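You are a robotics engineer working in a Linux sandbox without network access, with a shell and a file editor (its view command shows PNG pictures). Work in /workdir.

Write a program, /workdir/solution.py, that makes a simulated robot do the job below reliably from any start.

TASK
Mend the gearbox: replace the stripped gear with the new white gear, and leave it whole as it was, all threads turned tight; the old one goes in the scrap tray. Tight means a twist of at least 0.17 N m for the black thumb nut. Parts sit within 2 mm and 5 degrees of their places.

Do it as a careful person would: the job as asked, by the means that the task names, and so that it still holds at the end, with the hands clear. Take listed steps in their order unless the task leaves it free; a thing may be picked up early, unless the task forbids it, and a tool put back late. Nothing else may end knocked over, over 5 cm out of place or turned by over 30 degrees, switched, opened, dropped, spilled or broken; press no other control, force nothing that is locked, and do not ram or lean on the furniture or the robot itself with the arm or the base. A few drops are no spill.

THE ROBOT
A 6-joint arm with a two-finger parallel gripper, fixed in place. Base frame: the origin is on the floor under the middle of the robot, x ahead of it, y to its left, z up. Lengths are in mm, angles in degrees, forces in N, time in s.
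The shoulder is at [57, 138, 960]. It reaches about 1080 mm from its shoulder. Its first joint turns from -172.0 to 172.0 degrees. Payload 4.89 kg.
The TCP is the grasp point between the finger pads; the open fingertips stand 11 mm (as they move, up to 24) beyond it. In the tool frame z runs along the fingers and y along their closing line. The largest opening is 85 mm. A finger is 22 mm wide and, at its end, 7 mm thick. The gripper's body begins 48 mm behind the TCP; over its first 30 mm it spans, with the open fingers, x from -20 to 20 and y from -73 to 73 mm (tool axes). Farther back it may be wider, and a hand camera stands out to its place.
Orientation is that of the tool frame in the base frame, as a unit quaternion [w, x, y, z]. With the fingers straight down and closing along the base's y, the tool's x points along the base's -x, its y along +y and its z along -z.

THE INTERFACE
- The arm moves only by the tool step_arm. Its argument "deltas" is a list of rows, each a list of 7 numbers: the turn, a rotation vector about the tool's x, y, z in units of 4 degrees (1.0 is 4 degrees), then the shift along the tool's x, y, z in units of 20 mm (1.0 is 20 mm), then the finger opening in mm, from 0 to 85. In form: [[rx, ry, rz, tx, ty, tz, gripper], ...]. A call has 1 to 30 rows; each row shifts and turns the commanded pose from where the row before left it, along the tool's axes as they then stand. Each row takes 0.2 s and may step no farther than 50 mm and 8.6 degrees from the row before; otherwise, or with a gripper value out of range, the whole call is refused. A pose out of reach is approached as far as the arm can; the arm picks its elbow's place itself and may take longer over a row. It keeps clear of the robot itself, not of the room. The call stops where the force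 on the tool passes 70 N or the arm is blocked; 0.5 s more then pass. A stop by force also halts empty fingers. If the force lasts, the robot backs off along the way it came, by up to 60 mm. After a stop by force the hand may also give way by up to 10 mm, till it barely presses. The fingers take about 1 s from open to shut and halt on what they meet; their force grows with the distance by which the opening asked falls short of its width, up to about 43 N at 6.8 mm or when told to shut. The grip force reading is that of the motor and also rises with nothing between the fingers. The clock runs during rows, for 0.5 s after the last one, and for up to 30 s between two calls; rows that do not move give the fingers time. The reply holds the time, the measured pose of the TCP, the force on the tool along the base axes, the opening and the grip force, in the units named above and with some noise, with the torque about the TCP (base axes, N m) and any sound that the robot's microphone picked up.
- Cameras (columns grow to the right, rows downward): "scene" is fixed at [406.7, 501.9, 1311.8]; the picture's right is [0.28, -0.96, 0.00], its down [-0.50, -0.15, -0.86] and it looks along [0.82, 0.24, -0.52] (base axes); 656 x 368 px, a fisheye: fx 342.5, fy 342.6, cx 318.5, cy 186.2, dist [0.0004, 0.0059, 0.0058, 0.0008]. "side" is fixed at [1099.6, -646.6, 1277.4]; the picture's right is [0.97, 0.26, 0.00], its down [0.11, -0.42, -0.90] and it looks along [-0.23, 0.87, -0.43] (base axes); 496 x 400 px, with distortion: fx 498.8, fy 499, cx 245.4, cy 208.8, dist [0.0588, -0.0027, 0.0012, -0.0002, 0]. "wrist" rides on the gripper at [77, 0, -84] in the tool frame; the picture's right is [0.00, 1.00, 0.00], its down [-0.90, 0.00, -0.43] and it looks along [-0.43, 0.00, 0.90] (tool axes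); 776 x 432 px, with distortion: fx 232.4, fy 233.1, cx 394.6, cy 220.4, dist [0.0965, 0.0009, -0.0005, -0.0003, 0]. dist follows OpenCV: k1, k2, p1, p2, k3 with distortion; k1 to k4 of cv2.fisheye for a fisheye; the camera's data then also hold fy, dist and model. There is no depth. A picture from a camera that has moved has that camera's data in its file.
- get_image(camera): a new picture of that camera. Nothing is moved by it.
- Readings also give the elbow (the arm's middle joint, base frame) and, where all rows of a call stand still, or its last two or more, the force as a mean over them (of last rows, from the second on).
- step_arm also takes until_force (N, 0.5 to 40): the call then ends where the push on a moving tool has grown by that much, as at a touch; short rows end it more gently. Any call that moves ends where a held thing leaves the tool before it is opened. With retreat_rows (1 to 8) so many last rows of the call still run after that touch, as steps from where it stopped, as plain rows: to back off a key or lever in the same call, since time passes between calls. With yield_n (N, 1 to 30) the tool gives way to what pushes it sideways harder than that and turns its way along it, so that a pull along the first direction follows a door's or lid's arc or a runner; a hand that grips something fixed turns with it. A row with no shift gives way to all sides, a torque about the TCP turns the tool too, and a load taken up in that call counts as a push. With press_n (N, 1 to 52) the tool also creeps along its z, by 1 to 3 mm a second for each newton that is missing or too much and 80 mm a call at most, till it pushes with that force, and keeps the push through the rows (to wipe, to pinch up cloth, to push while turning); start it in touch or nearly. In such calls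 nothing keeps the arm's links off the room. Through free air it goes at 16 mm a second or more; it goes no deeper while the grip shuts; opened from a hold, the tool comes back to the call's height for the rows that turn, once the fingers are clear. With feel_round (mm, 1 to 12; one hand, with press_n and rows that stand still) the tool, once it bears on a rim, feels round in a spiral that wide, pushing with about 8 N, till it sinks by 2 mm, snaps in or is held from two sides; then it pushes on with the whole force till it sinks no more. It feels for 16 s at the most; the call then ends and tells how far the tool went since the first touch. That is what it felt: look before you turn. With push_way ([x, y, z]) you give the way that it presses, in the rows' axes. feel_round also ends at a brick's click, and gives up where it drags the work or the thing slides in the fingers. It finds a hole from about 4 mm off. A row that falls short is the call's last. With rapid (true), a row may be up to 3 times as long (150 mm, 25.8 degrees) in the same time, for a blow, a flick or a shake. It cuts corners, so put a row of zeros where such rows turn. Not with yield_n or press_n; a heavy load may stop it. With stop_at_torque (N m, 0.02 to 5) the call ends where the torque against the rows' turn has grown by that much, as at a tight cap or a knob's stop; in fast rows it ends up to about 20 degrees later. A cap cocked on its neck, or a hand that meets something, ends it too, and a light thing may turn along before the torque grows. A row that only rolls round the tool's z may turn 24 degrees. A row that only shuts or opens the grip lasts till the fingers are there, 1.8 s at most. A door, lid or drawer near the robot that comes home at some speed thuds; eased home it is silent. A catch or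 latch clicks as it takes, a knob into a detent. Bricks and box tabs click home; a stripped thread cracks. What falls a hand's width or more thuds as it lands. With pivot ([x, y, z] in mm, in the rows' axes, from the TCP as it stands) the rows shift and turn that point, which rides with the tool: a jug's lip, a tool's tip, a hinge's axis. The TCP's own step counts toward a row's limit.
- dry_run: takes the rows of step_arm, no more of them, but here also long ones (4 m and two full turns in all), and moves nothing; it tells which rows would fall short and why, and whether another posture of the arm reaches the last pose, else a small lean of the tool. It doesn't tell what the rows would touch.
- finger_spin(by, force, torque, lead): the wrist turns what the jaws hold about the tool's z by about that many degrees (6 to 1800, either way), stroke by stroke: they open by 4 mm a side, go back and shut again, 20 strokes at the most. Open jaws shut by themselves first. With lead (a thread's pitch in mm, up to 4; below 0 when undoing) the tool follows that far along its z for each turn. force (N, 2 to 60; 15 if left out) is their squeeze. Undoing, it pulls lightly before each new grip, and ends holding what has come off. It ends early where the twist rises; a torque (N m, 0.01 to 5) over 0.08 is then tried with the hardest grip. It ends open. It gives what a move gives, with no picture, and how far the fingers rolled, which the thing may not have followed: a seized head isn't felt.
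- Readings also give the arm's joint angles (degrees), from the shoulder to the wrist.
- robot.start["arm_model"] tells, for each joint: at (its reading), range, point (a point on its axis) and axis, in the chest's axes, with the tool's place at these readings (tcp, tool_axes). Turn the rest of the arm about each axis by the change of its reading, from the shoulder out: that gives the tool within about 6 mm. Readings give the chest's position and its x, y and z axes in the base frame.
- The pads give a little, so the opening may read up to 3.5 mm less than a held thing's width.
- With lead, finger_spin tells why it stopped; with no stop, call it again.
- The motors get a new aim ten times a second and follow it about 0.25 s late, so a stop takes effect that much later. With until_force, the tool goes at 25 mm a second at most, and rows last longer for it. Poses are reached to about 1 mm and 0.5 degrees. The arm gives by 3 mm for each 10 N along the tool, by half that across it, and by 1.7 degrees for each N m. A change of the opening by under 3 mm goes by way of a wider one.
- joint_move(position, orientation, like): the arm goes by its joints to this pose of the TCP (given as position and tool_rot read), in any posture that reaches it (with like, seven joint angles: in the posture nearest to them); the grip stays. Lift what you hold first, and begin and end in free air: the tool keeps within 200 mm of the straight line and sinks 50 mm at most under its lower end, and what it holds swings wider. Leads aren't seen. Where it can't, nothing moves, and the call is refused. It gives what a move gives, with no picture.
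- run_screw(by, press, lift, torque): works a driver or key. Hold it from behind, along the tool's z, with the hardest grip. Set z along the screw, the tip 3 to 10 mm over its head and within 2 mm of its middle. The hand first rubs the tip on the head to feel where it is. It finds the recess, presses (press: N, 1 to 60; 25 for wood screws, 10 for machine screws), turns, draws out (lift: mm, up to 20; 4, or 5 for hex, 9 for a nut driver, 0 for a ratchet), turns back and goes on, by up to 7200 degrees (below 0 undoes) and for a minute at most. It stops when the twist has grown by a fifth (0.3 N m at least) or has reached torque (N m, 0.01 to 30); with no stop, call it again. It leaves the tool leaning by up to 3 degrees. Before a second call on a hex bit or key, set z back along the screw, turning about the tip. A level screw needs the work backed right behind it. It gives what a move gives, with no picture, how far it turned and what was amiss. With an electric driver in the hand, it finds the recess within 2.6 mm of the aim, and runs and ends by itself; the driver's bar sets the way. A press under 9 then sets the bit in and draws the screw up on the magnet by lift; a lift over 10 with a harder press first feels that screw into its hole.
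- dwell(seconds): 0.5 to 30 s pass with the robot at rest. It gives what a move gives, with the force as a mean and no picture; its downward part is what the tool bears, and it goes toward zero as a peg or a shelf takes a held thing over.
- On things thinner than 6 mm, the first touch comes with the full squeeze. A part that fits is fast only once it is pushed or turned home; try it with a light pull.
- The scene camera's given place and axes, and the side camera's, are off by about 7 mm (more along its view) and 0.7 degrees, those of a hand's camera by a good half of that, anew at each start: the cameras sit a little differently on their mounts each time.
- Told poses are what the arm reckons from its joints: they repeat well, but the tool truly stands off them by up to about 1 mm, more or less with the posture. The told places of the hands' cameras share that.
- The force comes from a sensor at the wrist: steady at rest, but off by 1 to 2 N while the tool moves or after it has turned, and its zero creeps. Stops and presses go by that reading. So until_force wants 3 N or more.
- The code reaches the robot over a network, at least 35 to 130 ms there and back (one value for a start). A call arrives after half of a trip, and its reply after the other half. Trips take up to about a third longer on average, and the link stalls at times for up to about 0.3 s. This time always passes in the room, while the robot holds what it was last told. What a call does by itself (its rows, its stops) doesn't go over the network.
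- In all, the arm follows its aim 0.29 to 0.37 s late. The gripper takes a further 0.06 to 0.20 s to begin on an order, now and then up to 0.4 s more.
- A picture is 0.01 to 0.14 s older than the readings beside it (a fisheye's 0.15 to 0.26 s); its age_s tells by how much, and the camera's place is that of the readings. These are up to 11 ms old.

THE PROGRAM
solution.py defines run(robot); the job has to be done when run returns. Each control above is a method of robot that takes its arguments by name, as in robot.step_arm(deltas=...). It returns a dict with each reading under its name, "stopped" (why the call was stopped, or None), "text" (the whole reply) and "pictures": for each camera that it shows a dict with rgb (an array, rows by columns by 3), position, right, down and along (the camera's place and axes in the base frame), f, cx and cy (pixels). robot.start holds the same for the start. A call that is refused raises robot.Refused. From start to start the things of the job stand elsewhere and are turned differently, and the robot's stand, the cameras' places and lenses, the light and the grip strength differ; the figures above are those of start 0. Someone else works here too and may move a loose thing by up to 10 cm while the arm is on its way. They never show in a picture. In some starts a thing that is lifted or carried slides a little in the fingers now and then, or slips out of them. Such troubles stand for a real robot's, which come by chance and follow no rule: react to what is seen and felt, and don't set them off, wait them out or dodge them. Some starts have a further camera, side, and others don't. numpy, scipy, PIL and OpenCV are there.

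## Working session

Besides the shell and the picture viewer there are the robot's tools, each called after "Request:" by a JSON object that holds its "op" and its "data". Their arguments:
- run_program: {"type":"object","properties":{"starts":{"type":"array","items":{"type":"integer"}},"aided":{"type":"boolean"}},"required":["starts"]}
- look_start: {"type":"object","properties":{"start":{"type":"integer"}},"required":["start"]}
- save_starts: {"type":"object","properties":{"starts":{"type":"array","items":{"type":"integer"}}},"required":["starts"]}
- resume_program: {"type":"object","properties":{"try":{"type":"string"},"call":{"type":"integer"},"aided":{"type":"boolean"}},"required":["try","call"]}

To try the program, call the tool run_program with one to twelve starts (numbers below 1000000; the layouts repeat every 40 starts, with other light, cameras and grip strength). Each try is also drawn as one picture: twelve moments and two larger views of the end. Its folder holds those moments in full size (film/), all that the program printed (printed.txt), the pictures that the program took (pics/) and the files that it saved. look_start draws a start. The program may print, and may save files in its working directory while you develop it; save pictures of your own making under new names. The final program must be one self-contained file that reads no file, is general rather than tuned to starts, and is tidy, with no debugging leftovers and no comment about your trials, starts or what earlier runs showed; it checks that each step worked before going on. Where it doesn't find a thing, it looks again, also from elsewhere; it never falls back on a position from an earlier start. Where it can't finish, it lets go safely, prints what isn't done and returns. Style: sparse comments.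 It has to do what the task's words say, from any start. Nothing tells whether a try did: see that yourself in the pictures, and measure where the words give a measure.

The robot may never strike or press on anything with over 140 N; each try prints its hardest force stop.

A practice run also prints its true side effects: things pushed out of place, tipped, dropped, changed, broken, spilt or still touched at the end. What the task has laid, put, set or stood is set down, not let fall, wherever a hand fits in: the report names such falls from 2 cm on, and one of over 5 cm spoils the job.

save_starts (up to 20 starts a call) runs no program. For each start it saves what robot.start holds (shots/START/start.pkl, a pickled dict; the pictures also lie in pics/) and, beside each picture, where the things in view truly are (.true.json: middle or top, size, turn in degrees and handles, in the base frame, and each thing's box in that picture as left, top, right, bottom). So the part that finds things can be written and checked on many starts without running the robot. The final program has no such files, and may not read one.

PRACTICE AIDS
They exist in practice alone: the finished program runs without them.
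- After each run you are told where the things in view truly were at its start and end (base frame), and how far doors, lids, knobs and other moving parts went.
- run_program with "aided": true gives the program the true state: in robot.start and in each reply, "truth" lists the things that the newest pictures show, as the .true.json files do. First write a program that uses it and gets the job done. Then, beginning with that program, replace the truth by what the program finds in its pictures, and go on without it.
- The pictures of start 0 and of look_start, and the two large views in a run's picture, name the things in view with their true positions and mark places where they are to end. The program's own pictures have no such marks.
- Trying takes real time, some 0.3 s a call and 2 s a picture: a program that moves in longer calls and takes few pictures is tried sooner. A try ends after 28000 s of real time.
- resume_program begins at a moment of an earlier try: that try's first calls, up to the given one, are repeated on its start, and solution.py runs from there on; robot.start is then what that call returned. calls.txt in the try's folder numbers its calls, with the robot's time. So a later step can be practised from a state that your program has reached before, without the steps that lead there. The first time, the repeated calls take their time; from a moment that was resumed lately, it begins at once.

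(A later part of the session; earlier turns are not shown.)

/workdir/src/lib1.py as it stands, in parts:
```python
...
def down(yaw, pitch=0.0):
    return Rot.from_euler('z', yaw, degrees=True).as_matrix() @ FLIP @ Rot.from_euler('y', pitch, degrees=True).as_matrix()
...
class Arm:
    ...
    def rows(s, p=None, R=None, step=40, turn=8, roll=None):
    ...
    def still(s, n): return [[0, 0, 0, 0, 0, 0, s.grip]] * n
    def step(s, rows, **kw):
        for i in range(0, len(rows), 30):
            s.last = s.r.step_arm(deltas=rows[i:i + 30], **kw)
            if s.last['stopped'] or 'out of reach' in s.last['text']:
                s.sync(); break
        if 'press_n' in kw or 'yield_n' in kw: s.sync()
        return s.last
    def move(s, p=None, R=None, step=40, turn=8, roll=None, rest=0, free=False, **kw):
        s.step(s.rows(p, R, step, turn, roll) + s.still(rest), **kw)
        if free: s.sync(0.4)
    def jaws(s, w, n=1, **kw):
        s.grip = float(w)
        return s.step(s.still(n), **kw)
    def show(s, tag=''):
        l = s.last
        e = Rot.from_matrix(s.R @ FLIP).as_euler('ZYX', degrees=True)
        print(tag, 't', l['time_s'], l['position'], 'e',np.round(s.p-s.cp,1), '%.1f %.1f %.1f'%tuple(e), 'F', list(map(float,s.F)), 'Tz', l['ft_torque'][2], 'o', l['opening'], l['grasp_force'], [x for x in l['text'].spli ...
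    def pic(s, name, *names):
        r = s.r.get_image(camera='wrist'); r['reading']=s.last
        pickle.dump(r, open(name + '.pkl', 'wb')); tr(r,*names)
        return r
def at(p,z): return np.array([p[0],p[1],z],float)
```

View /workdir/v/a.png

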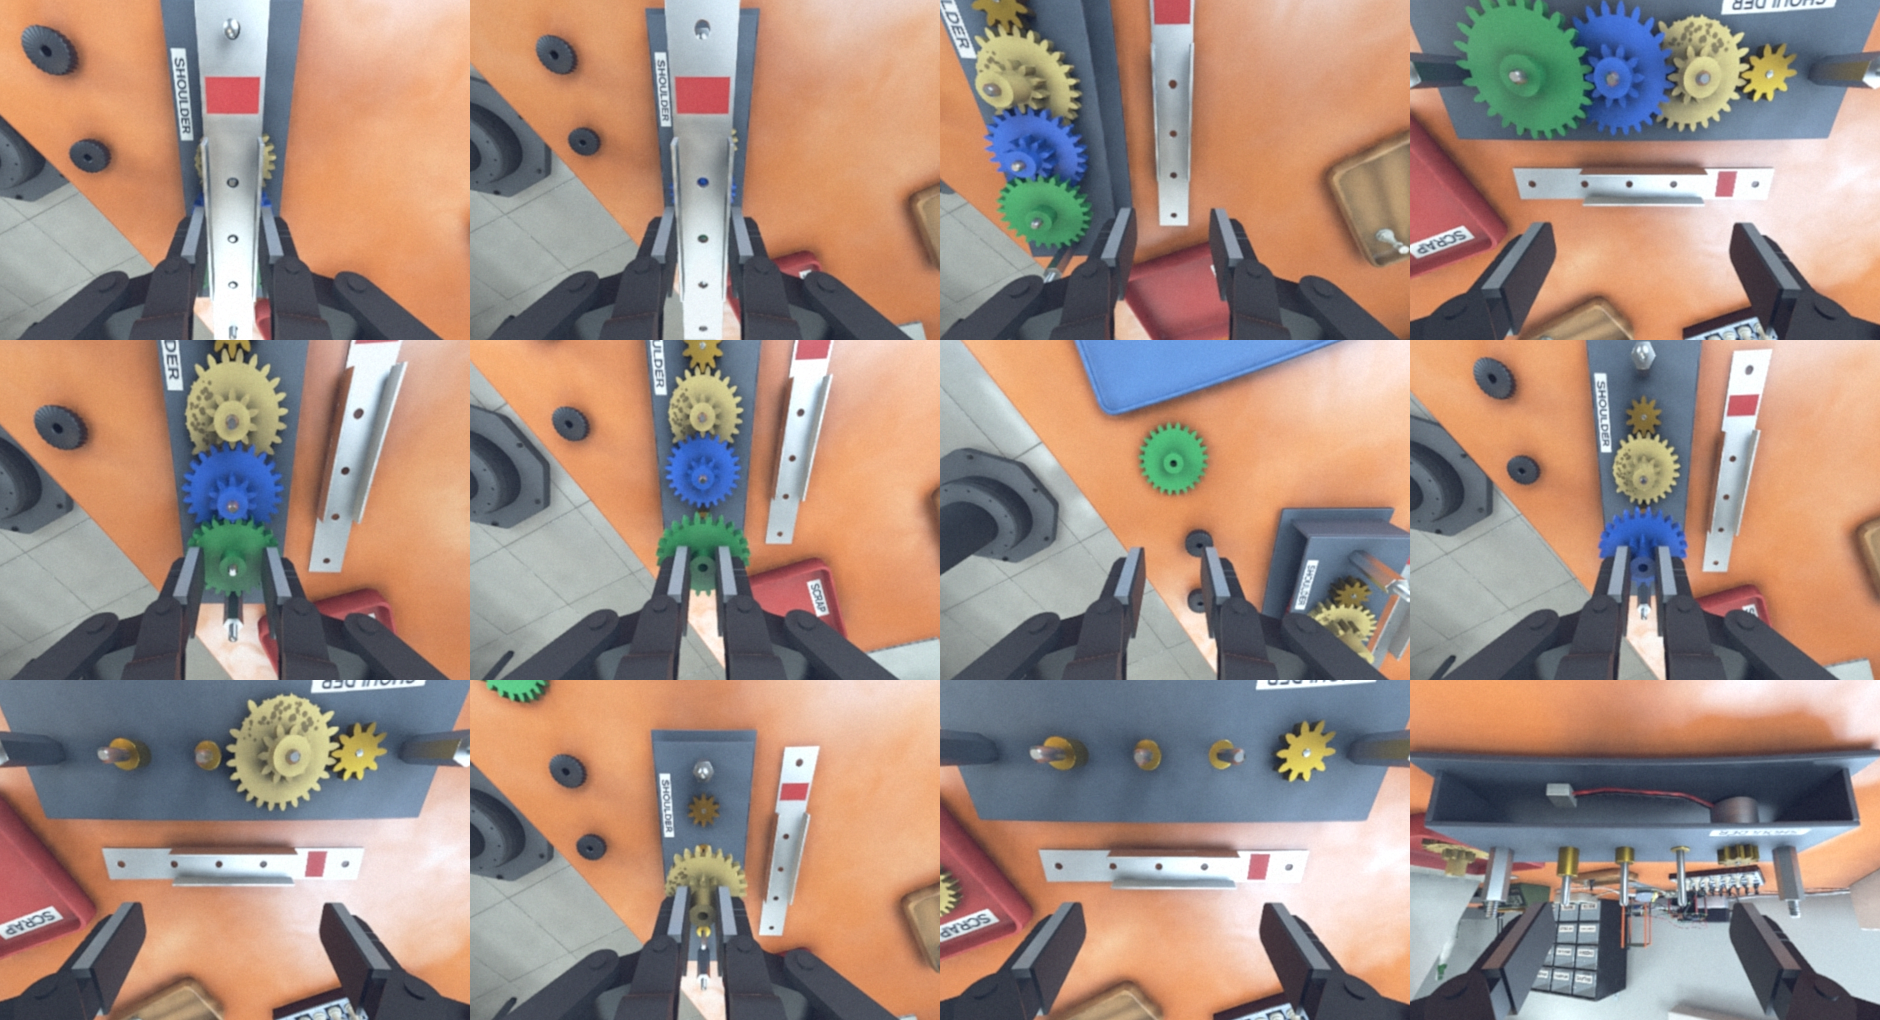

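```bash
cd /workdir; tail -1 runs/010_start0/calls.txt; cat src/lib1.py > solution.py; cat >> solution.py <<'E'
def run(robot):
    a = Arm(robot); a.grip=30
    c = np.array([762.5, 434.9, 0.]); yaw = -74; H=yaw
    u = np.array([np.cos(np.radians(yaw)), np.sin(np.radians(yaw)), 0]); n=np.array([-u[1],u[0],0])
    def pick(name,p,z,w,key,H=H):
        a.grip=w; a.move(at(p,875),down(H),free=True); a.move(at(p,z+25),down(H),free=True,rest=1); a.move(at(p,z),down(H),step=10,rest=1); a.pic(name+'_at')
        a.jaws(0,1); a.move(at(p,875),step=20,rest=3); a.show(name+' up'); a.pic(name+'_held',key)
    def tol(p,z,offs,dz=6):
        for o in offs:
            q=p+o*n
            a.move(at(q,z+4),down(H),step=20,rest=3,free=True); f=a.F; e0=(a.p-p)@n
            a.move(at(q,z-dz),step=1,until_force=6); a.step(a.still(3)); print('  off',o,round(e0,1),'->',round((a.p-p)@n,1),'z',round(a.p[2]-z,1),np.round(a.F-f,1))
            a.move(at(a.cp,z+4),step=3)
    pick('white',[633,661],796,30,'white gear',-3)
    p=c-23.6*u
    a.move(at(p,875),down(H),free=True); a.pic('white_over','white gear','frame')
    tol(p,862,[0,0.8,-0.8,1.4,-1.4,2,-2])
    a.move(at(p,866),down(H+7.5),rest=3,free=True); a.pic('white_866','white gear','frame')
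    a.move(at(p,826),step=2,until_force=5); a.step(a.still(3)); a.show('misphase'); a.pic('white_mis','white gear','frame')
    for k in range(3):
        a.move(roll=-2.5,rest=3); a.show('turn')
    a.move(at(p,826),step=1,until_force=5); a.step(a.still(3)); a.show('seat'); a.jaws(26); a.move(at(p,875),step=15); a.pic('white_in','white gear','frame')
    for name,q,z,s,tip in (('blue',[690.1,590.2],789.9,11.2,860),('green',[600,539.5],781.7,46,852)):
        pick(name,q,z,30,name); p=c+s*u
        a.move(at(p,875),down(H),free=True); a.move(at(p,tip+4),down(H),free=True,rest=1); a.pic(name+'_over',name)
        a.move(at(p,831),step=2,until_force=5); a.step(a.still(3)); a.show('seat'); a.jaws(26); a.move(at(p,875),step=15); a.pic(name+'_in',name,'frame')
    pick('cover',[835.6,455.7],776.4,38,'cover')
    a.move(at(c,875),down(H),free=True); a.pic('cover_over','cover')
    tol(c,852.4,[0,0.8,-0.8,1.4,-1.4],dz=10)
    a.move(at(c,856),down(H),free=True,rest=1); a.pic('cover_856'); a.move(at(c,840),step=1,until_force=5); a.step(a.still(3)); a.show('seat'); a.jaws(38); a.move(at(c,875),step=15); a.pic('cover_in','cover','frame')
    pick('nutA',[639.5,480.2],778,40,'nut'); p=c-85*u
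    a.move(at(p,875),down(H),free=True); a.pic('nutA_over','nut')
E
```

```text
221 351.2 s step_arm
```

Request:
{"op": "resume_program", "data": {"try": "010_start0", "call": 221, "aided": true}}

```text
start 0: the program ran to its end; ended at 536 s after 125 calls; force stops 0; side effects: gb nut0 is still touched; picture: runs/011_start0/film.png
truly, at the start (base frame, mm): gearbox frame middle [763.0, 435.0, 788.0], turned -74.0 degrees; gearbox cover middle [763.0, 435.0, 824.0], turned -74.0 degrees; white gear middle [633.0, 661.0, 768.0], turned -3.0 degrees; blue gear middle [766.0, 424.0, 805.0], turned -74.0 degrees; green gear middle [775.0, 391.0, 809.0], turned -74.0 degrees; black thumb nut middle [739.0, 517.0, 826.0], turned -74.0 degrees; black thumb nut middle [786.0, 353.0, 826.0], turned -74.0 degrees; stripped gear middle [758.0, 458.0, 801.0], turned -74.0 degrees; tray scrap top [899.0, 287.0, 754.0], turned -52.0 degrees
truly, at the end (base frame, mm): gearbox frame middle [762.0, 435.0, 788.0], turned -74.0 degrees; gearbox cover middle [762.0, 435.0, 824.0], turned -74.0 degrees; white gear middle [755.0, 457.0, 801.0], turned -61.0 degrees; blue gear middle [765.0, 424.0, 805.0], turned -79.0 degrees; green gear middle [775.0, 391.0, 809.0], turned -74.0 degrees; black thumb nut middle [739.0, 517.0, 854.0], turned -102.0 degrees; black thumb nut middle [660.0, 420.0, 756.0], turned -180.0 degrees; stripped gear middle [901.0, 287.0, 768.0], turned -74.0 degrees; tray scrap top [899.0, 287.0, 754.0], turned -52.0 degrees; white rook middle [913.0, 636.0, 770.0], turned -16.0 degrees; white knight middle [924.0, 625.0, 770.0], turned 59.0 degrees; white bishop middle [935.0, 615.0, 771.0], turned -16.0 degrees; spares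 tray middle [582.0, 661.0, 754.0], turned -59.0 degrees; white queen middle [946.0, 604.0, 772.0], turned -33.0 degrees; white pawn middle [924.0, 648.0, 768.0], turned -52.0 degrees; white king middle [957.0, 593.0, 773.0], turned -45.0 degrees
truly, parts that move: far chessboard half turns from 180 (shut) to 0 (open) degrees: -0 at the start, -0 to -0 on the way, -0 at the end; carton lid turns from 0 (shut) to 150 (open) degrees: -0 at the start, -0 to -0 on the way, -0 at the end; clock lever turns from -4 (shut) to 4 (open) degrees: 3.5 at the start, 3.5 to 3.5 on the way, 3.5 at the end
 457.3, 836.3] e [ 0.1  0.1 -0.1] -61.5 0.2 -0.1 F [1.24, -3.17, 0.16] Tz 0.02 o 14.0 42.8 
turn t 422.6 [756.0, 457.4, 836.2] e [ 0.   0.2 -0.2] -59.0 -0.0 -0.3 F [0.88, -2.45, 0.24] Tz 0.0 o 14.0 42.9 
seat t 427.0 [756.1, 457.4, 829.1] e [0. 0. 0.] -59.0 0.1 -0.2 F [0.13, -3.45, 0.89] Tz 0.0 o 14.0 43.3 
       gearbox frame [762.0, 435.0, 788.0] -74.0 0 [750.0, 826.0]
       white gear [756.0, 457.0, 801.0] -59.0 0 [787.0, 816.0]
blue up t 438.3 [690.0, 590.6, 874.8] e [-0.1  0.4 -0.2] -74.0 0.4 0.1 F [-0.59, -0.8, -0.5] Tz -0.02 o 14.0 43.3 
       blue gear [690.0, 590.0, 845.0] -74.0 0 [835.0, 856.0]
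       blue gear [766.0, 423.0, 834.0] -74.0 0 [823.0, 844.0]
seat t 446.2 [765.6, 424.8, 840.5] e [0.  0.  0.1] -74.0 0.1 0.2 F [0.01, 0.33, -0.26] Tz -0.02 o 14.0 42.6 
       gearbox frame [762.0, 435.0, 788.0] -74.0 0 [750.0, 826.0]
       blue gear [765.0, 424.0, 805.0] -79.0 0 [795.0, 816.0]
green up t 457.7 [599.6, 538.5, 875.0] e [-0.4 -1.   0. ] -74.0 0.2 0.1 F [-0.07, -0.23, -0.68] Tz -0.02 o 14.0 42.9 
       green gear [599.0, 539.0, 850.0] -74.0 0 [844.0, 857.0]
       green gear [775.0, 390.0, 831.0] -74.0 0 [824.0, 837.0]
seat t 465.8 [775.0, 390.6, 834.7] e [0. 0. 0.] -74.0 0.1 0.2 F [0.15, 0.61, 0.23] Tz 0.01 o 14.0 42.1 
       gearbox frame [762.0, 435.0, 788.0] -74.0 0 [750.0, 826.0]
       green gear [775.0, 391.0, 809.0] -74.0 0 [803.0, 816.0]
cover up t 476.7 [835.5, 455.7, 874.6] e [-0.1  0.  -0.4] -74.0 0.2 -0.1 F [0.18, 0.03, -0.91] Tz -0.02 o 26.0 43.1 
       gearbox cover [835.0, 456.0, 855.0] -74.0 0 [848.0, 862.0]
       gearbox cover [762.0, 435.0, 855.0] -74.0 0 [848.0, 862.0]
  off 0 -0.2 -> -0.4 z -9.3 [ 0.2 -0.4  1.5]
  off 0.8 0.8 -> 0.4 z -8.9 [-0.   0.   1.6]
  off -0.8 -0.6 -> -0.2 z -9.2 [ 0.1 -3.5  3. ]
  off 1.4 1.5 -> 1.6 z 0.0 [ 0.8 -0.4  0.8]
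  off -1.4 -1.3 -> -0.5 z -7.3 [ 2.9  1.2 -1.1]
seat t 524.0 [762.2, 434.6, 843.3] e [0. 0. 0.] -73.9 -0.1 -0.1 F [-0.02, -0.13, 0.82] Tz 0.01 o 26.0 43.1 
       gearbox frame [762.0, 435.0, 788.0] -74.0 0 [750.0, 826.0]
       gearbox cover [762.0, 435.0, 824.0] -74.0 0 [817.0, 831.0]
nutA up t 534.9 [639.2, 481.2, 874.8] e [-0.3  1.  -0.2] -74.0 -0.1 0.1 F [0.06, -0.09, 0.28] Tz 0.0 o 24.0 43.0 
       black thumb nut [639.0, 481.0, 853.0] -102.0 1 [847.0, 860.0]
       black thumb nut [660.0, 420.0, 756.0] -180.0 0 [750.0, 763.0]
       black thumb nut [739.0, 517.0, 854.0] -102.0 1 [847.0, 860.0]
       black thumb nut [660.0, 420.0, 756.0] -180.0 0 [750.0, 763.0]
```

```bash
cd /workdir; head -34 $(ls -d runs/* | tail -1)/printed.txt | sed 's/  */ /g;s/black thumb//' | cut -c1-120
```

```text
white up t 360.6 [633.3, 660.5, 874.7] e [ 0.3 -0.5 -0.3] -3.4 -0.0 -0.1 F [-0.03, 1.89, -0.96] Tz -0.05 o 14.0 42.6 
 white gear [633.0, 661.0, 847.0] -3.0 0 [833.0, 862.0]
 gearbox frame [762.0, 435.0, 788.0] -74.0 0 [750.0, 826.0]
 white gear [756.0, 457.0, 848.0] -74.0 0 [833.0, 862.0]
 off 0 -0.1 -> -0.2 z -6.0 [ 0.4 -0.2 0.5]
 off 0.8 1.0 -> 0.3 z -5.5 [-3.3 -1.6 1.6]
 off -0.8 -0.8 -> -0.5 z -6.2 [-0.5 0.1 1.2]
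 off 1.4 1.1 -> 1.0 z 0.6 [0.2 0.3 0. ]
 off -1.4 -0.8 -> -0.6 z -5.3 [ 2.7 -0.1 1.1]
 off 2 2.0 -> 2.1 z 0.7 [0. 0. 1.2]
 off -2 -2.1 -> -2.4 z 0.6 [-0.1 0.6 0.6]
 gearbox frame [762.0, 435.0, 788.0] -74.0 0 [750.0, 826.0]
 white gear [756.0, 458.0, 838.0] -66.0 0 [823.0, 853.0]
misphase t 417.9 [756.0, 457.3, 836.4] e [0. 0.1 0. ] -66.5 0.1 -0.1 F [1.04, -2.22, 0.34] Tz 0.03 o 14.0 42.9 
 gearbox frame [762.0, 435.0, 788.0] -74.0 0 [750.0, 826.0]
 white gear [756.0, 457.0, 809.0] -66.0 0 [794.0, 823.0]
turn t 419.5 [756.1, 457.3, 836.4] e [0.1 0.1 0. ] -63.9 0.2 -0.1 F [1.05, -3.18, 0.38] Tz 0.0 o 14.0 42.8 
turn t 421.1 [756.1, 457.3, 836.3] e [ 0.1 0.1 -0.1] -61.5 0.2 -0.1 F [1.24, -3.17, 0.16] Tz 0.02 o 14.0 42.8 
turn t 422.6 [756.0, 457.4, 836.2] e [ 0. 0.2 -0.2] -59.0 -0.0 -0.3 F [0.88, -2.45, 0.24] Tz 0.0 o 14.0 42.9 
seat t 427.0 [756.1, 457.4, 829.1] e [0. 0. 0.] -59.0 0.1 -0.2 F [0.13, -3.45, 0.89] Tz 0.0 o 14.0 43.3 
 gearbox frame [762.0, 435.0, 788.0] -74.0 0 [750.0, 826.0]
 white gear [756.0, 457.0, 801.0] -59.0 0 [787.0, 816.0]
blue up t 438.3 [690.0, 590.6, 874.8] e [-0.1 0.4 -0.2] -74.0 0.4 0.1 F [-0.59, -0.8, -0.5] Tz -0.02 o 14.0 43.3 
 blue gear [690.0, 590.0, 845.0] -74.0 0 [835.0, 856.0]
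 blue gear [766.0, 423.0, 834.0] -74.0 0 [823.0, 844.0]
seat t 446.2 [765.6, 424.8, 840.5] e [0. 0. 0.1] -74.0 0.1 0.2 F [0.01, 0.33, -0.26] Tz -0.02 o 14.0 42.6 
 gearbox frame [762.0, 435.0, 788.0] -74.0 0 [750.0, 826.0]
 blue gear [765.0, 424.0, 805.0] -79.0 0 [795.0, 816.0]
green up t 457.7 [599.6, 538.5, 875.0] e [-0.4 -1. 0. ] -74.0 0.2 0.1 F [-0.07, -0.23, -0.68] Tz -0.02 o 14.0 42.9 
 green gear [599.0, 539.0, 850.0] -74.0 0 [844.0, 857.0]
 green gear [775.0, 390.0, 831.0] -74.0 0 [824.0, 837.0]
seat t 465.8 [775.0, 390.6, 834.7] e [0. 0. 0.] -74.0 0.1 0.2 F [0.15, 0.61, 0.23] Tz 0.01 o 14.0 42.1 
 gearbox frame [762.0, 435.0, 788.0] -74.0 0 [750.0, 826.0]
 green gear [775.0, 391.0, 809.0] -74.0 0 [803.0, 816.0]
```

```bash
cd /workdir
tail -1 runs/011_start0/calls.txt; cat src/lib1.py > solution.py; cat >> solution.py <<'E'
def run(robot):
    a = Arm(robot); a.grip=0
    c = np.array([762.3, 434.7, 0.]); yaw = -74; H=yaw
    u = np.array([np.cos(np.radians(yaw)), np.sin(np.radians(yaw)), 0]); n=np.array([-u[1],u[0],0])
    p=c-85*u
    def nut(tag):
        r=a.pic(tag)
        print('    ',[(t['name'][-5:],t['centre'],t['yaw'],t['tilt']) for t in r['truth'] if 'frame' in t['name'] or ('nut' in t['name'] and t['centre'][2]>800)])
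    a.move(roll=165-a.last['joint angles'][6],turn=23.9,free=True)
    for o in (2.5,1.6,-1.6,0.8,0):
        a.move(at(p+o*n,858),step=10,rest=3,free=True)
        a.move(at(p+o*n,848),step=1,until_force=3); a.step(a.still(3)); a.show('touch %.1f'%o)
        if o: a.move(at(a.cp,858))
    a.move(a.cp-[0,0,1.2],rest=3); a.show('press')
    for k in range(3):
        a.move(a.cp-[0,0,.25],roll=110*(-1),turn=20,rest=3); a.show('back')
    for k in range(3):
        a.move(a.cp-[0,0,.25],roll=110,turn=20,rest=3); a.show('fwd')
    nut('started')
    z=a.p[2]; a.move(at(a.cp,z+1.5),rest=3); a.show('pull'); a.move(at(a.cp,z))
    for k in range(8):
        a.jaws(33); a.move(roll=-330,turn=23.9); a.jaws(0)
        a.move(a.cp-[0,0,.7],roll=330,turn=23.9 if k<3 else 12,stop_at_torque=0.12); a.show('stroke')
        if a.last['stopped']: break
    a.step(a.still(3)); a.show('rest'); nut('snug')
    a.jaws(33,3); a.show('open'); a.move(roll=-60,turn=20,rest=3); a.show('open'); a.jaws(0,3); a.show('shut')
    for k in range(16):
        a.move(roll=3,turn=3,rest=2); a.show('t')
        if k%4==3: nut('t%d'%k)
E
```

```text
346 536.3 s get_image
```

Request:
{"op": "resume_program", "data": {"try": "011_start0", "call": 346, "aided": true}}

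```text
start 0: the program ran to its end; ended at 629 s after 59 calls; force stops 0; side effects: gb nut0 is still touched; picture: runs/012_start0/film.png
truly, at the start (base frame, mm): gearbox frame middle [763.0, 435.0, 788.0], turned -74.0 degrees; gearbox cover middle [763.0, 435.0, 824.0], turned -74.0 degrees; white gear middle [633.0, 661.0, 768.0], turned -3.0 degrees; blue gear middle [766.0, 424.0, 805.0], turned -74.0 degrees; green gear middle [775.0, 391.0, 809.0], turned -74.0 degrees; black thumb nut middle [739.0, 517.0, 826.0], turned -74.0 degrees; black thumb nut middle [786.0, 353.0, 826.0], turned -74.0 degrees; stripped gear middle [758.0, 458.0, 801.0], turned -74.0 degrees; tray scrap top [899.0, 287.0, 754.0], turned -52.0 degrees
truly, at the end (base frame, mm): gearbox frame middle [763.0, 435.0, 788.0], turned -73.0 degrees; gearbox cover middle [762.0, 435.0, 824.0], turned -73.0 degrees; white gear middle [756.0, 457.0, 801.0], turned -59.0 degrees; blue gear middle [766.0, 424.0, 805.0], turned -78.0 degrees; green gear middle [775.0, 391.0, 809.0], turned -71.0 degrees; black thumb nut middle [738.0, 516.0, 830.0], turned -103.0 degrees; black thumb nut middle [660.0, 420.0, 756.0], turned -180.0 degrees; stripped gear middle [901.0, 287.0, 768.0], turned -74.0 degrees; tray scrap top [899.0, 287.0, 754.0], turned -52.0 degrees; white rook middle [913.0, 636.0, 770.0], turned -16.0 degrees; white knight middle [924.0, 625.0, 770.0], turned 59.0 degrees; spares tray middle [582.0, 661.0, 754.0], turned -59.0 degrees; white bishop middle [935.0, 615.0, 771.0], turned -16.0 degrees; white queen middle [946.0, 604.0, 772.0], turned -33.0 degrees; white pawn middle [924.0, 648.0, 768.0], turned -52.0 degrees; white king middle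 [957.0, 593.0, 773.0], turned -45.0 degrees
truly, parts that move: carton lid turns from 0 (shut) to 150 (open) degrees: -0 at the start, -0 to -0 on the way, -0 at the end
 788.0], -73.0, 0), ('b nut', [738.0, 516.0, 830.0], -55.0, 0)]
open t 600.5 [738.7, 516.6, 849.9] e [0. 0. 0.] -92.4 0.3 0.2 F [-0.11, -5.13, 0.83] Tz 0.09 o 33.6 0.0 
open t 602.5 [738.8, 516.7, 850.2] e [0.1 0.1 0.3] -32.2 0.2 0.3 F [-0.22, -3.64, 0.55] Tz 0.08 o 33.6 0.1 
shut t 604.2 [738.6, 516.3, 850.2] e [-0.1 -0.3  0.3] -32.2 0.2 0.2 F [-1.05, -5.02, 0.77] Tz 0.06 o 23.6 42.9 
t t 605.8 [738.6, 516.3, 850.2] e [-0.1 -0.3  0.3] -35.2 0.2 0.2 F [-0.14, -3.94, 0.31] Tz 0.09 o 23.6 42.8 
t t 607.3 [738.6, 516.3, 850.2] e [-0.1 -0.3  0.3] -38.3 0.2 0.2 F [-0.19, -3.58, 0.52] Tz 0.09 o 23.6 42.4 
t t 608.9 [738.6, 516.3, 850.2] e [-0.1 -0.3  0.3] -41.1 0.2 0.2 F [-0.13, -3.85, 0.61] Tz 0.09 o 23.6 42.5 
t t 610.4 [738.6, 516.3, 850.2] e [-0.1 -0.3  0.3] -44.4 0.2 0.2 F [-0.21, -3.93, 0.48] Tz 0.11 o 23.6 43.0 
     [('frame', [763.0, 435.0, 788.0], -73.0, 0), ('b nut', [738.0, 516.0, 830.0], -67.0, 0)]
t t 612.0 [738.6, 516.3, 850.2] e [-0.1 -0.3  0.3] -47.3 0.2 0.2 F [-0.06, -3.89, 0.78] Tz 0.1 o 23.6 42.2 
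t t 613.6 [738.6, 516.3, 850.2] e [-0.1 -0.3  0.3] -50.3 0.2 0.2 F [0.02, -4.17, 0.59] Tz 0.1 o 23.6 42.5 
t t 615.1 [738.6, 516.3, 850.2] e [-0.1 -0.3  0.3] -53.1 0.2 0.2 F [-0.17, -4.07, 0.69] Tz 0.09 o 23.6 42.9 
t t 616.6 [738.6, 516.3, 850.2] e [-0.1 -0.3  0.3] -56.5 0.3 0.2 F [-0.27, -4.12, 0.62] Tz 0.08 o 23.6 43.1 
     [('frame', [763.0, 435.0, 788.0], -73.0, 0), ('b nut', [738.0, 516.0, 830.0], -79.0, 0)]
t t 618.2 [738.6, 516.3, 850.2] e [-0.1 -0.3  0.3] -59.2 0.4 0.2 F [-0.13, -4.3, 0.64] Tz 0.08 o 23.6 42.4 
t t 619.8 [738.6, 516.4, 850.2] e [-0.1 -0.2  0.3] -62.1 0.3 0.2 F [0.11, -4.21, 0.67] Tz 0.09 o 23.6 42.3 
t t 621.3 [738.6, 516.4, 850.2] e [-0.1 -0.2  0.3] -65.4 0.3 0.2 F [-0.11, -4.44, 0.41] Tz 0.1 o 23.6 42.6 
t t 622.9 [738.6, 516.4, 850.1] e [-0.1 -0.2  0.2] -68.2 0.3 0.2 F [-0.01, -4.5, 0.59] Tz 0.09 o 23.6 42.5 
     [('frame', [763.0, 435.0, 788.0], -73.0, 0), ('b nut', [738.0, 516.0, 830.0], -91.0, 0)]
t t 624.5 [738.6, 516.4, 850.1] e [-0.1 -0.2  0.2] -71.2 0.3 0.2 F [-0.38, -4.48, 0.7] Tz 0.09 o 23.6 42.7 
t t 626.0 [738.6, 516.4, 850.1] e [-0.1 -0.2  0.2] -74.3 0.3 0.2 F [-0.18, -4.41, 0.46] Tz 0.1 o 23.6 42.6 
t t 627.6 [738.6, 516.4, 850.1] e [-0.1 -0.2  0.2] -77.2 0.3 0.2 F [-0.02, -4.53, 0.69] Tz 0.11 o 23.6 42.8 
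t t 629.1 [738.6, 516.4, 850.1] e [-0.1 -0.2  0.2] -80.3 0.3 0.2 F [-0.12, -4.66, 0.53] Tz 0.1 o 23.6 43.1 
     [('frame', [763.0, 435.0, 788.0], -73.0, 0), ('b nut', [738.0, 516.0, 830.0], -103.0, 0)]
```

```bash
cd /workdir; head -31 $(ls -d runs/* | tail -1)/printed.txt | sed 's/  */ /g;s/black thumb//' | cut -c1-190
```

```text
touch 2.5 t 542.5 [741.0, 517.5, 854.1] e [ 0.2 -0.1 1. ] -136.7 -0.1 -0.0 F [0.11, -0.03, -0.45] Tz -0.02 o 24.0 42.5 
touch 1.6 t 548.5 [740.2, 516.8, 853.6] e [ 0.4 -0.1 0.8] -136.7 -0.1 -0.0 F [0.08, -0.15, -1.01] Tz 0.01 o 24.0 43.2 
touch -1.6 t 554.5 [737.9, 516.1, 854.5] e [0. 0. 0.] -136.7 -0.1 -0.0 F [-0.08, -0.12, 0.64] Tz 0.0 o 24.0 43.1 
touch 0.8 t 560.2 [739.2, 516.6, 852.8] e [0. 0. 0.] -136.7 -0.1 -0.0 F [-0.06, 0.02, -0.15] Tz 0.02 o 24.0 43.5 
touch 0.0 t 566.3 [739.2, 516.5, 853.0] e [0. 0. 0.] -136.7 -0.1 -0.0 F [-0.31, 0.26, 0.55] Tz 0.02 o 24.0 42.5 
press t 567.9 [739.2, 516.5, 852.9] e [0. 0. 1.1] -136.7 -0.1 -0.0 F [-0.32, 0.06, 2.62] Tz 0.01 o 24.0 42.7 
back t 570.4 [739.2, 516.1, 851.6] e [ 0. -0.4 0. ] -27.1 -0.1 0.1 F [0.72, 2.49, 0.44] Tz -0.16 o 23.2 43.5 
back t 573.0 [738.5, 516.0, 851.5] e [-0.7 -0.5 0.1] 83.4 -0.3 0.2 F [-1.56, 6.17, 0.15] Tz -0.27 o 24.0 42.7 
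back t 575.5 [738.8, 516.3, 851.4] e [-0.4 -0.2 0.2] -167.3 -0.0 0.1 F [0.33, 5.93, -0.21] Tz -0.46 o 23.6 42.2 
fwd t 578.0 [738.4, 515.9, 851.2] e [-0.8 -0.6 0.2] 83.2 -0.2 -0.1 F [-0.04, 4.71, -0.1] Tz -0.06 o 23.6 42.7 
fwd t 580.6 [738.4, 516.6, 851.0] e [-0.8 0.1 0.2] -26.9 0.2 -0.1 F [-0.82, 1.96, -0.44] Tz -0.01 o 23.6 43.2 
fwd t 583.2 [738.7, 516.6, 850.8] e [-0.5 0.1 0.2] -136.7 0.3 -0.1 F [0.2, 0.23, 0.3] Tz 0.02 o 23.6 43.3 
 [('frame', [763.0, 435.0, 788.0], -73.0, 0), ('b nut', [738.0, 516.0, 831.0], -130.0, 0)]
pull t 585.0 [738.7, 516.6, 850.8] e [-0.5 0.1 -1.5] -136.7 0.3 -0.1 F [-0.08, 0.17, -2.12] Tz 0.01 o 23.6 42.9 
stroke t 597.4 [738.7, 516.6, 849.9] e [0. 0. 0.] -93.7 0.3 0.2 F [-0.7, -4.3, 1.2] Tz 0.1 o 23.6 42.5 ['stopped in row 13: the torque grew by the amount asked; the commanded pose is now the
rest t 598.8 [738.7, 516.6, 849.9] e [0. 0. 0.] -92.4 0.3 0.2 F [-0.66, -5.01, 0.82] Tz 0.07 o 23.6 43.1 
 [('frame', [763.0, 435.0, 788.0], -73.0, 0), ('b nut', [738.0, 516.0, 830.0], -55.0, 0)]
open t 600.5 [738.7, 516.6, 849.9] e [0. 0. 0.] -92.4 0.3 0.2 F [-0.11, -5.13, 0.83] Tz 0.09 o 33.6 0.0 
open t 602.5 [738.8, 516.7, 850.2] e [0.1 0.1 0.3] -32.2 0.2 0.3 F [-0.22, -3.64, 0.55] Tz 0.08 o 33.6 0.1 
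shut t 604.2 [738.6, 516.3, 850.2] e [-0.1 -0.3 0.3] -32.2 0.2 0.2 F [-1.05, -5.02, 0.77] Tz 0.06 o 23.6 42.9 
t t 605.8 [738.6, 516.3, 850.2] e [-0.1 -0.3 0.3] -35.2 0.2 0.2 F [-0.14, -3.94, 0.31] Tz 0.09 o 23.6 42.8 
t t 607.3 [738.6, 516.3, 850.2] e [-0.1 -0.3 0.3] -38.3 0.2 0.2 F [-0.19, -3.58, 0.52] Tz 0.09 o 23.6 42.4 
t t 608.9 [738.6, 516.3, 850.2] e [-0.1 -0.3 0.3] -41.1 0.2 0.2 F [-0.13, -3.85, 0.61] Tz 0.09 o 23.6 42.5 
t t 610.4 [738.6, 516.3, 850.2] e [-0.1 -0.3 0.3] -44.4 0.2 0.2 F [-0.21, -3.93, 0.48] Tz 0.11 o 23.6 43.0 
 [('frame', [763.0, 435.0, 788.0], -73.0, 0), ('b nut', [738.0, 516.0, 830.0], -67.0, 0)]
t t 612.0 [738.6, 516.3, 850.2] e [-0.1 -0.3 0.3] -47.3 0.2 0.2 F [-0.06, -3.89, 0.78] Tz 0.1 o 23.6 42.2 
t t 613.6 [738.6, 516.3, 850.2] e [-0.1 -0.3 0.3] -50.3 0.2 0.2 F [0.02, -4.17, 0.59] Tz 0.1 o 23.6 42.5 
t t 615.1 [738.6, 516.3, 850.2] e [-0.1 -0.3 0.3] -53.1 0.2 0.2 F [-0.17, -4.07, 0.69] Tz 0.09 o 23.6 42.9 
t t 616.6 [738.6, 516.3, 850.2] e [-0.1 -0.3 0.3] -56.5 0.3 0.2 F [-0.27, -4.12, 0.62] Tz 0.08 o 23.6 43.1 
 [('frame', [763.0, 435.0, 788.0], -73.0, 0), ('b nut', [738.0, 516.0, 830.0], -79.0, 0)]
t t 618.2 [738.6, 516.3, 850.2] e [-0.1 -0.3 0.3] -59.2 0.4 0.2 F [-0.13, -4.3, 0.64] Tz 0.08 o 23.6 42.4 
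```

```bash
cd /workdir; tail -1 runs/012_start0/calls.txt; cat src/lib1.py > solution.py; cat >> solution.py <<'E'
def run(robot):
    a = Arm(robot); a.grip=0
    def nut(tag):
        r=a.pic(tag)
        print('    ',[(t['name'][-5:],t['centre'],t['yaw'],t['tilt']) for t in r['truth'] if 'frame' in t['name'] or ('nut' in t['name'] and t['centre'][2]>800)])
    def sh(tag): print(tag,a.last['joint angles'][6],a.last['position'],'F',a.F,'Tz',a.last['ft_torque'][2],'o',a.last['opening'],(a.last['stopped'] or '')[:25],[l for l in a.last['text'].split('\n') if 'sound' in l or 'heard' in l])
    a.jaws(33); a.move(roll=-165-a.last['joint angles'][6],turn=23.9,rest=2); sh('free')
    for s in (1,-1):
        for k in range(3):
            a.move(roll=110*s,turn=23.9); sh('free')
    for k in range(8):
        a.jaws(33); a.move(roll=-165-a.last['joint angles'][6],turn=23.9); a.jaws(0); sh('grip')
        for j in range(3):
            a.move(a.cp-[0,0,.2 if j else .3],roll=110,turn=23.9 if k<3 else 6,stop_at_torque=0.11)
            if a.last['stopped']: break
        sh('stroke')
        if a.last['stopped']: break
    a.step(a.still(3)); sh('rest'); nut('snug')
    a.jaws(33,3); sh('open'); a.move(roll=-60-a.last['joint angles'][6],turn=20,rest=3); sh('open'); a.jaws(0,3); sh('shut')
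    for k in range(16):
        a.move(roll=4,turn=4); sh('t')
        if k%4==3: nut('t%d'%k)
    a.step(a.still(10)); sh('rest')
    a.jaws(33,3); sh('open'); a.jaws(0,3); sh('shut')
    for k in range(8):
        a.move(roll=-4,turn=4); sh('undo')
    nut('undone')
E
```

```text
405 629.2 s get_image
```

Request:
{"op": "resume_program", "data": {"try": "012_start0", "call": 405, "aided": true}}

```text
start 0: the program ran to its end; ended at 748 s after 74 calls; force stops 0; side effects: gb nut0 is still touched; picture: runs/013_start0/film.png
truly, at the start (base frame, mm): gearbox frame middle [763.0, 435.0, 788.0], turned -74.0 degrees; gearbox cover middle [763.0, 435.0, 824.0], turned -74.0 degrees; white gear middle [633.0, 661.0, 768.0], turned -3.0 degrees; blue gear middle [766.0, 424.0, 805.0], turned -74.0 degrees; green gear middle [775.0, 391.0, 809.0], turned -74.0 degrees; black thumb nut middle [739.0, 517.0, 826.0], turned -74.0 degrees; black thumb nut middle [786.0, 353.0, 826.0], turned -74.0 degrees; stripped gear middle [758.0, 458.0, 801.0], turned -74.0 degrees; tray scrap top [899.0, 287.0, 754.0], turned -52.0 degrees
truly, at the end (base frame, mm): gearbox frame middle [762.0, 435.0, 788.0], turned -73.0 degrees; gearbox cover middle [762.0, 435.0, 824.0], turned -73.0 degrees; white gear middle [756.0, 457.0, 801.0], turned -58.0 degrees; blue gear middle [766.0, 424.0, 805.0], turned -78.0 degrees; green gear middle [775.0, 391.0, 809.0], turned -71.0 degrees; black thumb nut middle [738.0, 516.0, 826.0], turned 157.0 degrees; black thumb nut middle [660.0, 420.0, 756.0], turned -180.0 degrees; stripped gear middle [901.0, 287.0, 768.0], turned -74.0 degrees; tray scrap top [899.0, 287.0, 754.0], turned -52.0 degrees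; white rook middle [913.0, 636.0, 770.0], turned -16.0 degrees; spares tray middle [582.0, 661.0, 754.0], turned -59.0 degrees; white queen middle [946.0, 604.0, 772.0], turned -33.0 degrees; white king middle [957.0, 593.0, 773.0], turned -45.0 degrees; folding chessboard middle [966.0, 613.0, 755.0], turned -45.0 degrees; scrap tray middle [899.0, 287.0, 760.0], turned -52.0 degrees; wooden piece tray middle [1023.0, 437.0, 757.0], turned -41.0 degrees
.1 ] Tz 0.02 o 32.4  []
open -59.9 [738.7, 516.5, 847.4] F [ 0.09 -0.04 -0.15] Tz 0.01 o 32.4  []
shut -59.9 [738.6, 516.5, 847.5] F [-0.37  0.08  0.12] Tz -0.01 o 23.2  []
t -56.3 [738.5, 516.5, 847.5] F [-0.4 -0.1  0.4] Tz 0.11 o 23.2  []
t -52.4 [738.5, 516.4, 847.5] F [-0.9 -0.8  0.6] Tz 0.14 o 23.2  []
t -48.3 [738.5, 516.4, 847.5] F [1.7 0.1 0.1] Tz 0.13 o 23.2  []
t -44.5 [738.5, 516.4, 847.5] F [0.1 0.  0.2] Tz 0.17 o 23.2  []
     [('frame', [762.0, 435.0, 788.0], -73.0, 0), ('b nut', [738.0, 516.0, 826.0], 176.0, 0)]
t -40.6 [738.5, 516.4, 847.5] F [0.4 0.2 0.2] Tz 0.22 o 23.2  []
t -36.6 [738.5, 516.4, 847.5] F [ 0.9 -0.3  0.2] Tz 0.29 o 23.2  []
t -32.7 [738.5, 516.4, 847.5] F [ 0.2 -0.3 -0.1] Tz 0.29 o 23.2  []
t -28.6 [738.5, 516.5, 847.5] F [ 0.2 -0.1 -0.1] Tz 0.32 o 23.2  []
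     [('frame', [762.0, 435.0, 788.0], -73.0, 0), ('b nut', [738.0, 516.0, 826.0], 162.0, 0)]
t -24.7 [738.5, 516.5, 847.5] F [ 0. -1.  0.] Tz 0.31 o 23.2  []
t -20.7 [738.5, 516.5, 847.5] F [ 0.8 -0.8  0.2] Tz 0.4 o 23.2  []
t -16.8 [738.5, 516.5, 847.5] F [-0.1 -0.8  0.3] Tz 0.41 o 23.2  []
t -12.7 [738.5, 516.5, 847.4] F [ 1.1 -2.1  0.1] Tz 0.41 o 23.6  []
     [('frame', [762.0, 435.0, 788.0], -73.0, 0), ('b nut', [738.0, 516.0, 826.0], 149.0, 0)]
t -9.1 [738.5, 516.5, 847.4] F [ 0.1 -1.9  0.4] Tz 0.43 o 23.6  []
t -5.1 [738.5, 516.5, 847.4] F [ 0.  -1.  -0.1] Tz 0.48 o 23.6  []
t -1.0 [738.5, 516.5, 847.4] F [ 0.2 -0.9  0.1] Tz 0.44 o 23.6  []
t 3.2 [738.5, 516.5, 847.3] F [ 0.7 -2.4 -0.2] Tz 0.38 o 24.0  []
     [('frame', [762.0, 435.0, 788.0], -73.0, 0), ('b nut', [738.0, 516.0, 826.0], 142.0, 0)]
rest 3.7 [738.5, 516.5, 847.2] F [-0.09 -1.3   0.23] Tz 0.07 o 24.0  []
open 3.8 [738.5, 516.2, 846.9] F [ 0.16 -1.31 -0.06] Tz 0.02 o 32.8  []
shut 3.7 [738.5, 516.2, 846.9] F [ 0.01 -1.32  0.37] Tz 0.06 o 24.0  []
undo 0.6 [738.5, 516.2, 846.9] F [ 0.3 -0.9 -0.1] Tz -0.19 o 23.6  []
undo -3.5 [738.6, 516.2, 846.9] F [ 0.3 -1.8  0.4] Tz -0.12 o 23.6  []
undo -7.5 [738.6, 516.2, 846.9] F [ 1.1 -1.1  0.3] Tz -0.22 o 23.2  []
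undo -11.4 [738.5, 516.2, 846.9] F [ 1.  -1.   0.4] Tz -0.39 o 23.2  []
undo -15.4 [738.6, 516.2, 846.8] F [ 1.1 -0.8  0.5] Tz -0.37 o 23.2  []
undo -19.3 [738.5, 516.1, 846.8] F [ 0.3 -0.2  0.3] Tz -0.25 o 23.2  []
undo -23.7 [738.4, 516.1, 846.8] F [ 0.  -1.2  0.4] Tz -0.3 o 23.2  []
undo -27.4 [738.3, 516.1, 846.8] F [-1.7 -0.6  1. ] Tz -0.26 o 23.6  []
     [('frame', [762.0, 435.0, 788.0], -73.0, 0), ('b nut', [738.0, 516.0, 826.0], 157.0, 0)]
```

```bash
cd /workdir; head -36 $(ls -d runs/* | tail -1)/printed.txt | sed 's/  */ /g;s/black thumb//' | cut -c1-190
```

```text
free -165.0 [739.0, 516.5, 849.6] F [-0.15 0.05 0.1 ] Tz 0.02 o 33.6 []
free -55.0 [738.7, 516.3, 850.1] F [-0.1 -1. 0.4] Tz 0.02 o 33.6 []
free 55.0 [738.7, 516.3, 850.1] F [ 0. -3.7 0.7] Tz 0.06 o 33.6 []
free 165.0 [738.5, 516.1, 849.8] F [-0.3 -5.4 0.9] Tz 0.09 o 33.6 []
free 55.2 [739.2, 516.4, 850.6] F [-0.1 -3.9 0.4] Tz 0.06 o 33.6 []
free -55.1 [739.0, 516.2, 850.3] F [-0.3 -0.8 0.5] Tz 0.03 o 33.6 []
free -165.0 [738.4, 516.1, 849.8] F [ 0. -0.3 -0.2] Tz 0.0 o 33.6 []
grip -165.0 [738.4, 516.0, 850.1] F [ 0.22 -0.71 0.24] Tz 0.0 o 24.0 []
stroke 165.0 [738.4, 516.2, 849.4] F [ 0.1 -2.4 0.7] Tz 0.06 o 24.0 []
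grip -165.1 [739.1, 516.3, 849.3] F [0.05 3.01 0.03] Tz -0.04 o 24.0 []
stroke 164.8 [738.8, 516.3, 848.5] F [ 0.4 -1.7 0.4] Tz 0.05 o 24.0 []
grip -164.9 [738.8, 516.2, 848.6] F [ 0.39 3.36 -0.18] Tz -0.07 o 24.0 []
stroke 164.9 [738.6, 516.3, 847.9] F [ 0. -2.2 0.3] Tz 0.06 o 24.0 []
grip -165.1 [739.2, 516.5, 848.2] F [ 0.27 3.21 -0.25] Tz -0.06 o 24.0 []
stroke 164.8 [739.0, 516.9, 847.6] F [-0.4 -2.4 0.5] Tz 0.06 o 23.6 []
grip -164.8 [738.7, 516.5, 847.7] F [ 0.25 3.33 -0.04] Tz -0.06 o 23.6 []
stroke 24.6 [738.5, 516.5, 847.2] F [-0.4 -1. -0.1] Tz -0.06 o 23.6 stopped in row 15: the to []
rest 24.4 [738.5, 516.5, 847.2] F [ 0.14 -1.62 0.35] Tz -0.02 o 23.6 []
 [('frame', [763.0, 435.0, 788.0], -73.0, 0), ('b nut', [738.0, 516.0, 826.0], -169.0, 0)]
open 24.4 [738.6, 516.5, 847.3] F [ 0.14 -1.77 0.1 ] Tz 0.02 o 32.4 []
open -59.9 [738.7, 516.5, 847.4] F [ 0.09 -0.04 -0.15] Tz 0.01 o 32.4 []
shut -59.9 [738.6, 516.5, 847.5] F [-0.37 0.08 0.12] Tz -0.01 o 23.2 []
t -56.3 [738.5, 516.5, 847.5] F [-0.4 -0.1 0.4] Tz 0.11 o 23.2 []
t -52.4 [738.5, 516.4, 847.5] F [-0.9 -0.8 0.6] Tz 0.14 o 23.2 []
t -48.3 [738.5, 516.4, 847.5] F [1.7 0.1 0.1] Tz 0.13 o 23.2 []
t -44.5 [738.5, 516.4, 847.5] F [0.1 0. 0.2] Tz 0.17 o 23.2 []
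 [('frame', [762.0, 435.0, 788.0], -73.0, 0), ('b nut', [738.0, 516.0, 826.0], 176.0, 0)]
t -40.6 [738.5, 516.4, 847.5] F [0.4 0.2 0.2] Tz 0.22 o 23.2 []
t -36.6 [738.5, 516.4, 847.5] F [ 0.9 -0.3 0.2] Tz 0.29 o 23.2 []
t -32.7 [738.5, 516.4, 847.5] F [ 0.2 -0.3 -0.1] Tz 0.29 o 23.2 []
t -28.6 [738.5, 516.5, 847.5] F [ 0.2 -0.1 -0.1] Tz 0.32 o 23.2 []
 [('frame', [762.0, 435.0, 788.0], -73.0, 0), ('b nut', [738.0, 516.0, 826.0], 162.0, 0)]
t -24.7 [738.5, 516.5, 847.5] F [ 0. -1. 0.] Tz 0.31 o 23.2 []
t -20.7 [738.5, 516.5, 847.5] F [ 0.8 -0.8 0.2] Tz 0.4 o 23.2 []
t -16.8 [738.5, 516.5, 847.5] F [-0.1 -0.8 0.3] Tz 0.41 o 23.2 []
t -12.7 [738.5, 516.5, 847.4] F [ 1.1 -2.1 0.1] Tz 0.41 o 23.6 []
```

```bash
cd /workdir; df -h . | tail -1; free -g | head -2
cat src/lib1.py > solution.py; cat >> solution.py <<'E'
def run(robot):
    a = Arm(robot); T={}
    def see(r):
        for t in r['truth']: T[t['name']]=t
    def head(h):
        q1=a.last['joint angles'][0]; q6=np.clip((q1-h+180)%360-180,-168,168)
        return q6-a.last['joint angles'][6]
    def clip(p,r=895):
        d=np.array(p[:2])-[60,0]; k=min(1,r/np.linalg.norm(d)); return at(d*k+[60,0],p[2])
    def go(p,h):
        a.step(a.rows(p,step=45)); a.move(roll=head(h),turn=23.9,rest=1,free=True)
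    see(robot.start)
    for k,az in enumerate((52,36,20)):
        e=np.array([np.cos(np.radians(az)),np.sin(np.radians(az))])
        a.move(at([60,0]+790*e,1045),down(az),step=45,rest=1,free=True); see(a.pic('s%d'%k))
    c=np.array(T['gearbox frame']['centre']); yaw=T['gearbox frame']['yaw']
    u = np.array([np.cos(np.radians(yaw)), np.sin(np.radians(yaw)), 0]); n=np.array([-u[1],u[0],0])
    go(clip(at(c,930),885),yaw+90); see(a.pic('c0'))
    for k,(h,o) in enumerate(((90,20*n),(180,-30*u),(270,-20*n),(0,30*u))):
        go(clip(at(c+o,865)),yaw+h); see(a.pic('c%d'%(k+1)))
    a.grip=36; go(at(c-85*u,872),yaw); a.pic('nA'); go(at(c+85*u,872),yaw); a.pic('nB')
    a.grip=14; go(clip(at(T['tray scrap']['top'],880)),yaw); see(a.pic('tray'))
    w=T['white gear']['centre']; a.grip=85
    go(clip(at(c,900)),36)
    go(clip(at(w,900)),36); see(a.pic('w0'))
    a.grip=30; w=T['white gear']['centre']; go(clip(at(np.array(w)+[35,-35,0],875)),-45); a.pic('w1')
E
```

```text
/dev/vda        252G  1.8G   80G   3% /
               total        used        free      shared  buff/cache   available
Mem:               3           0           3           0           0           3
```

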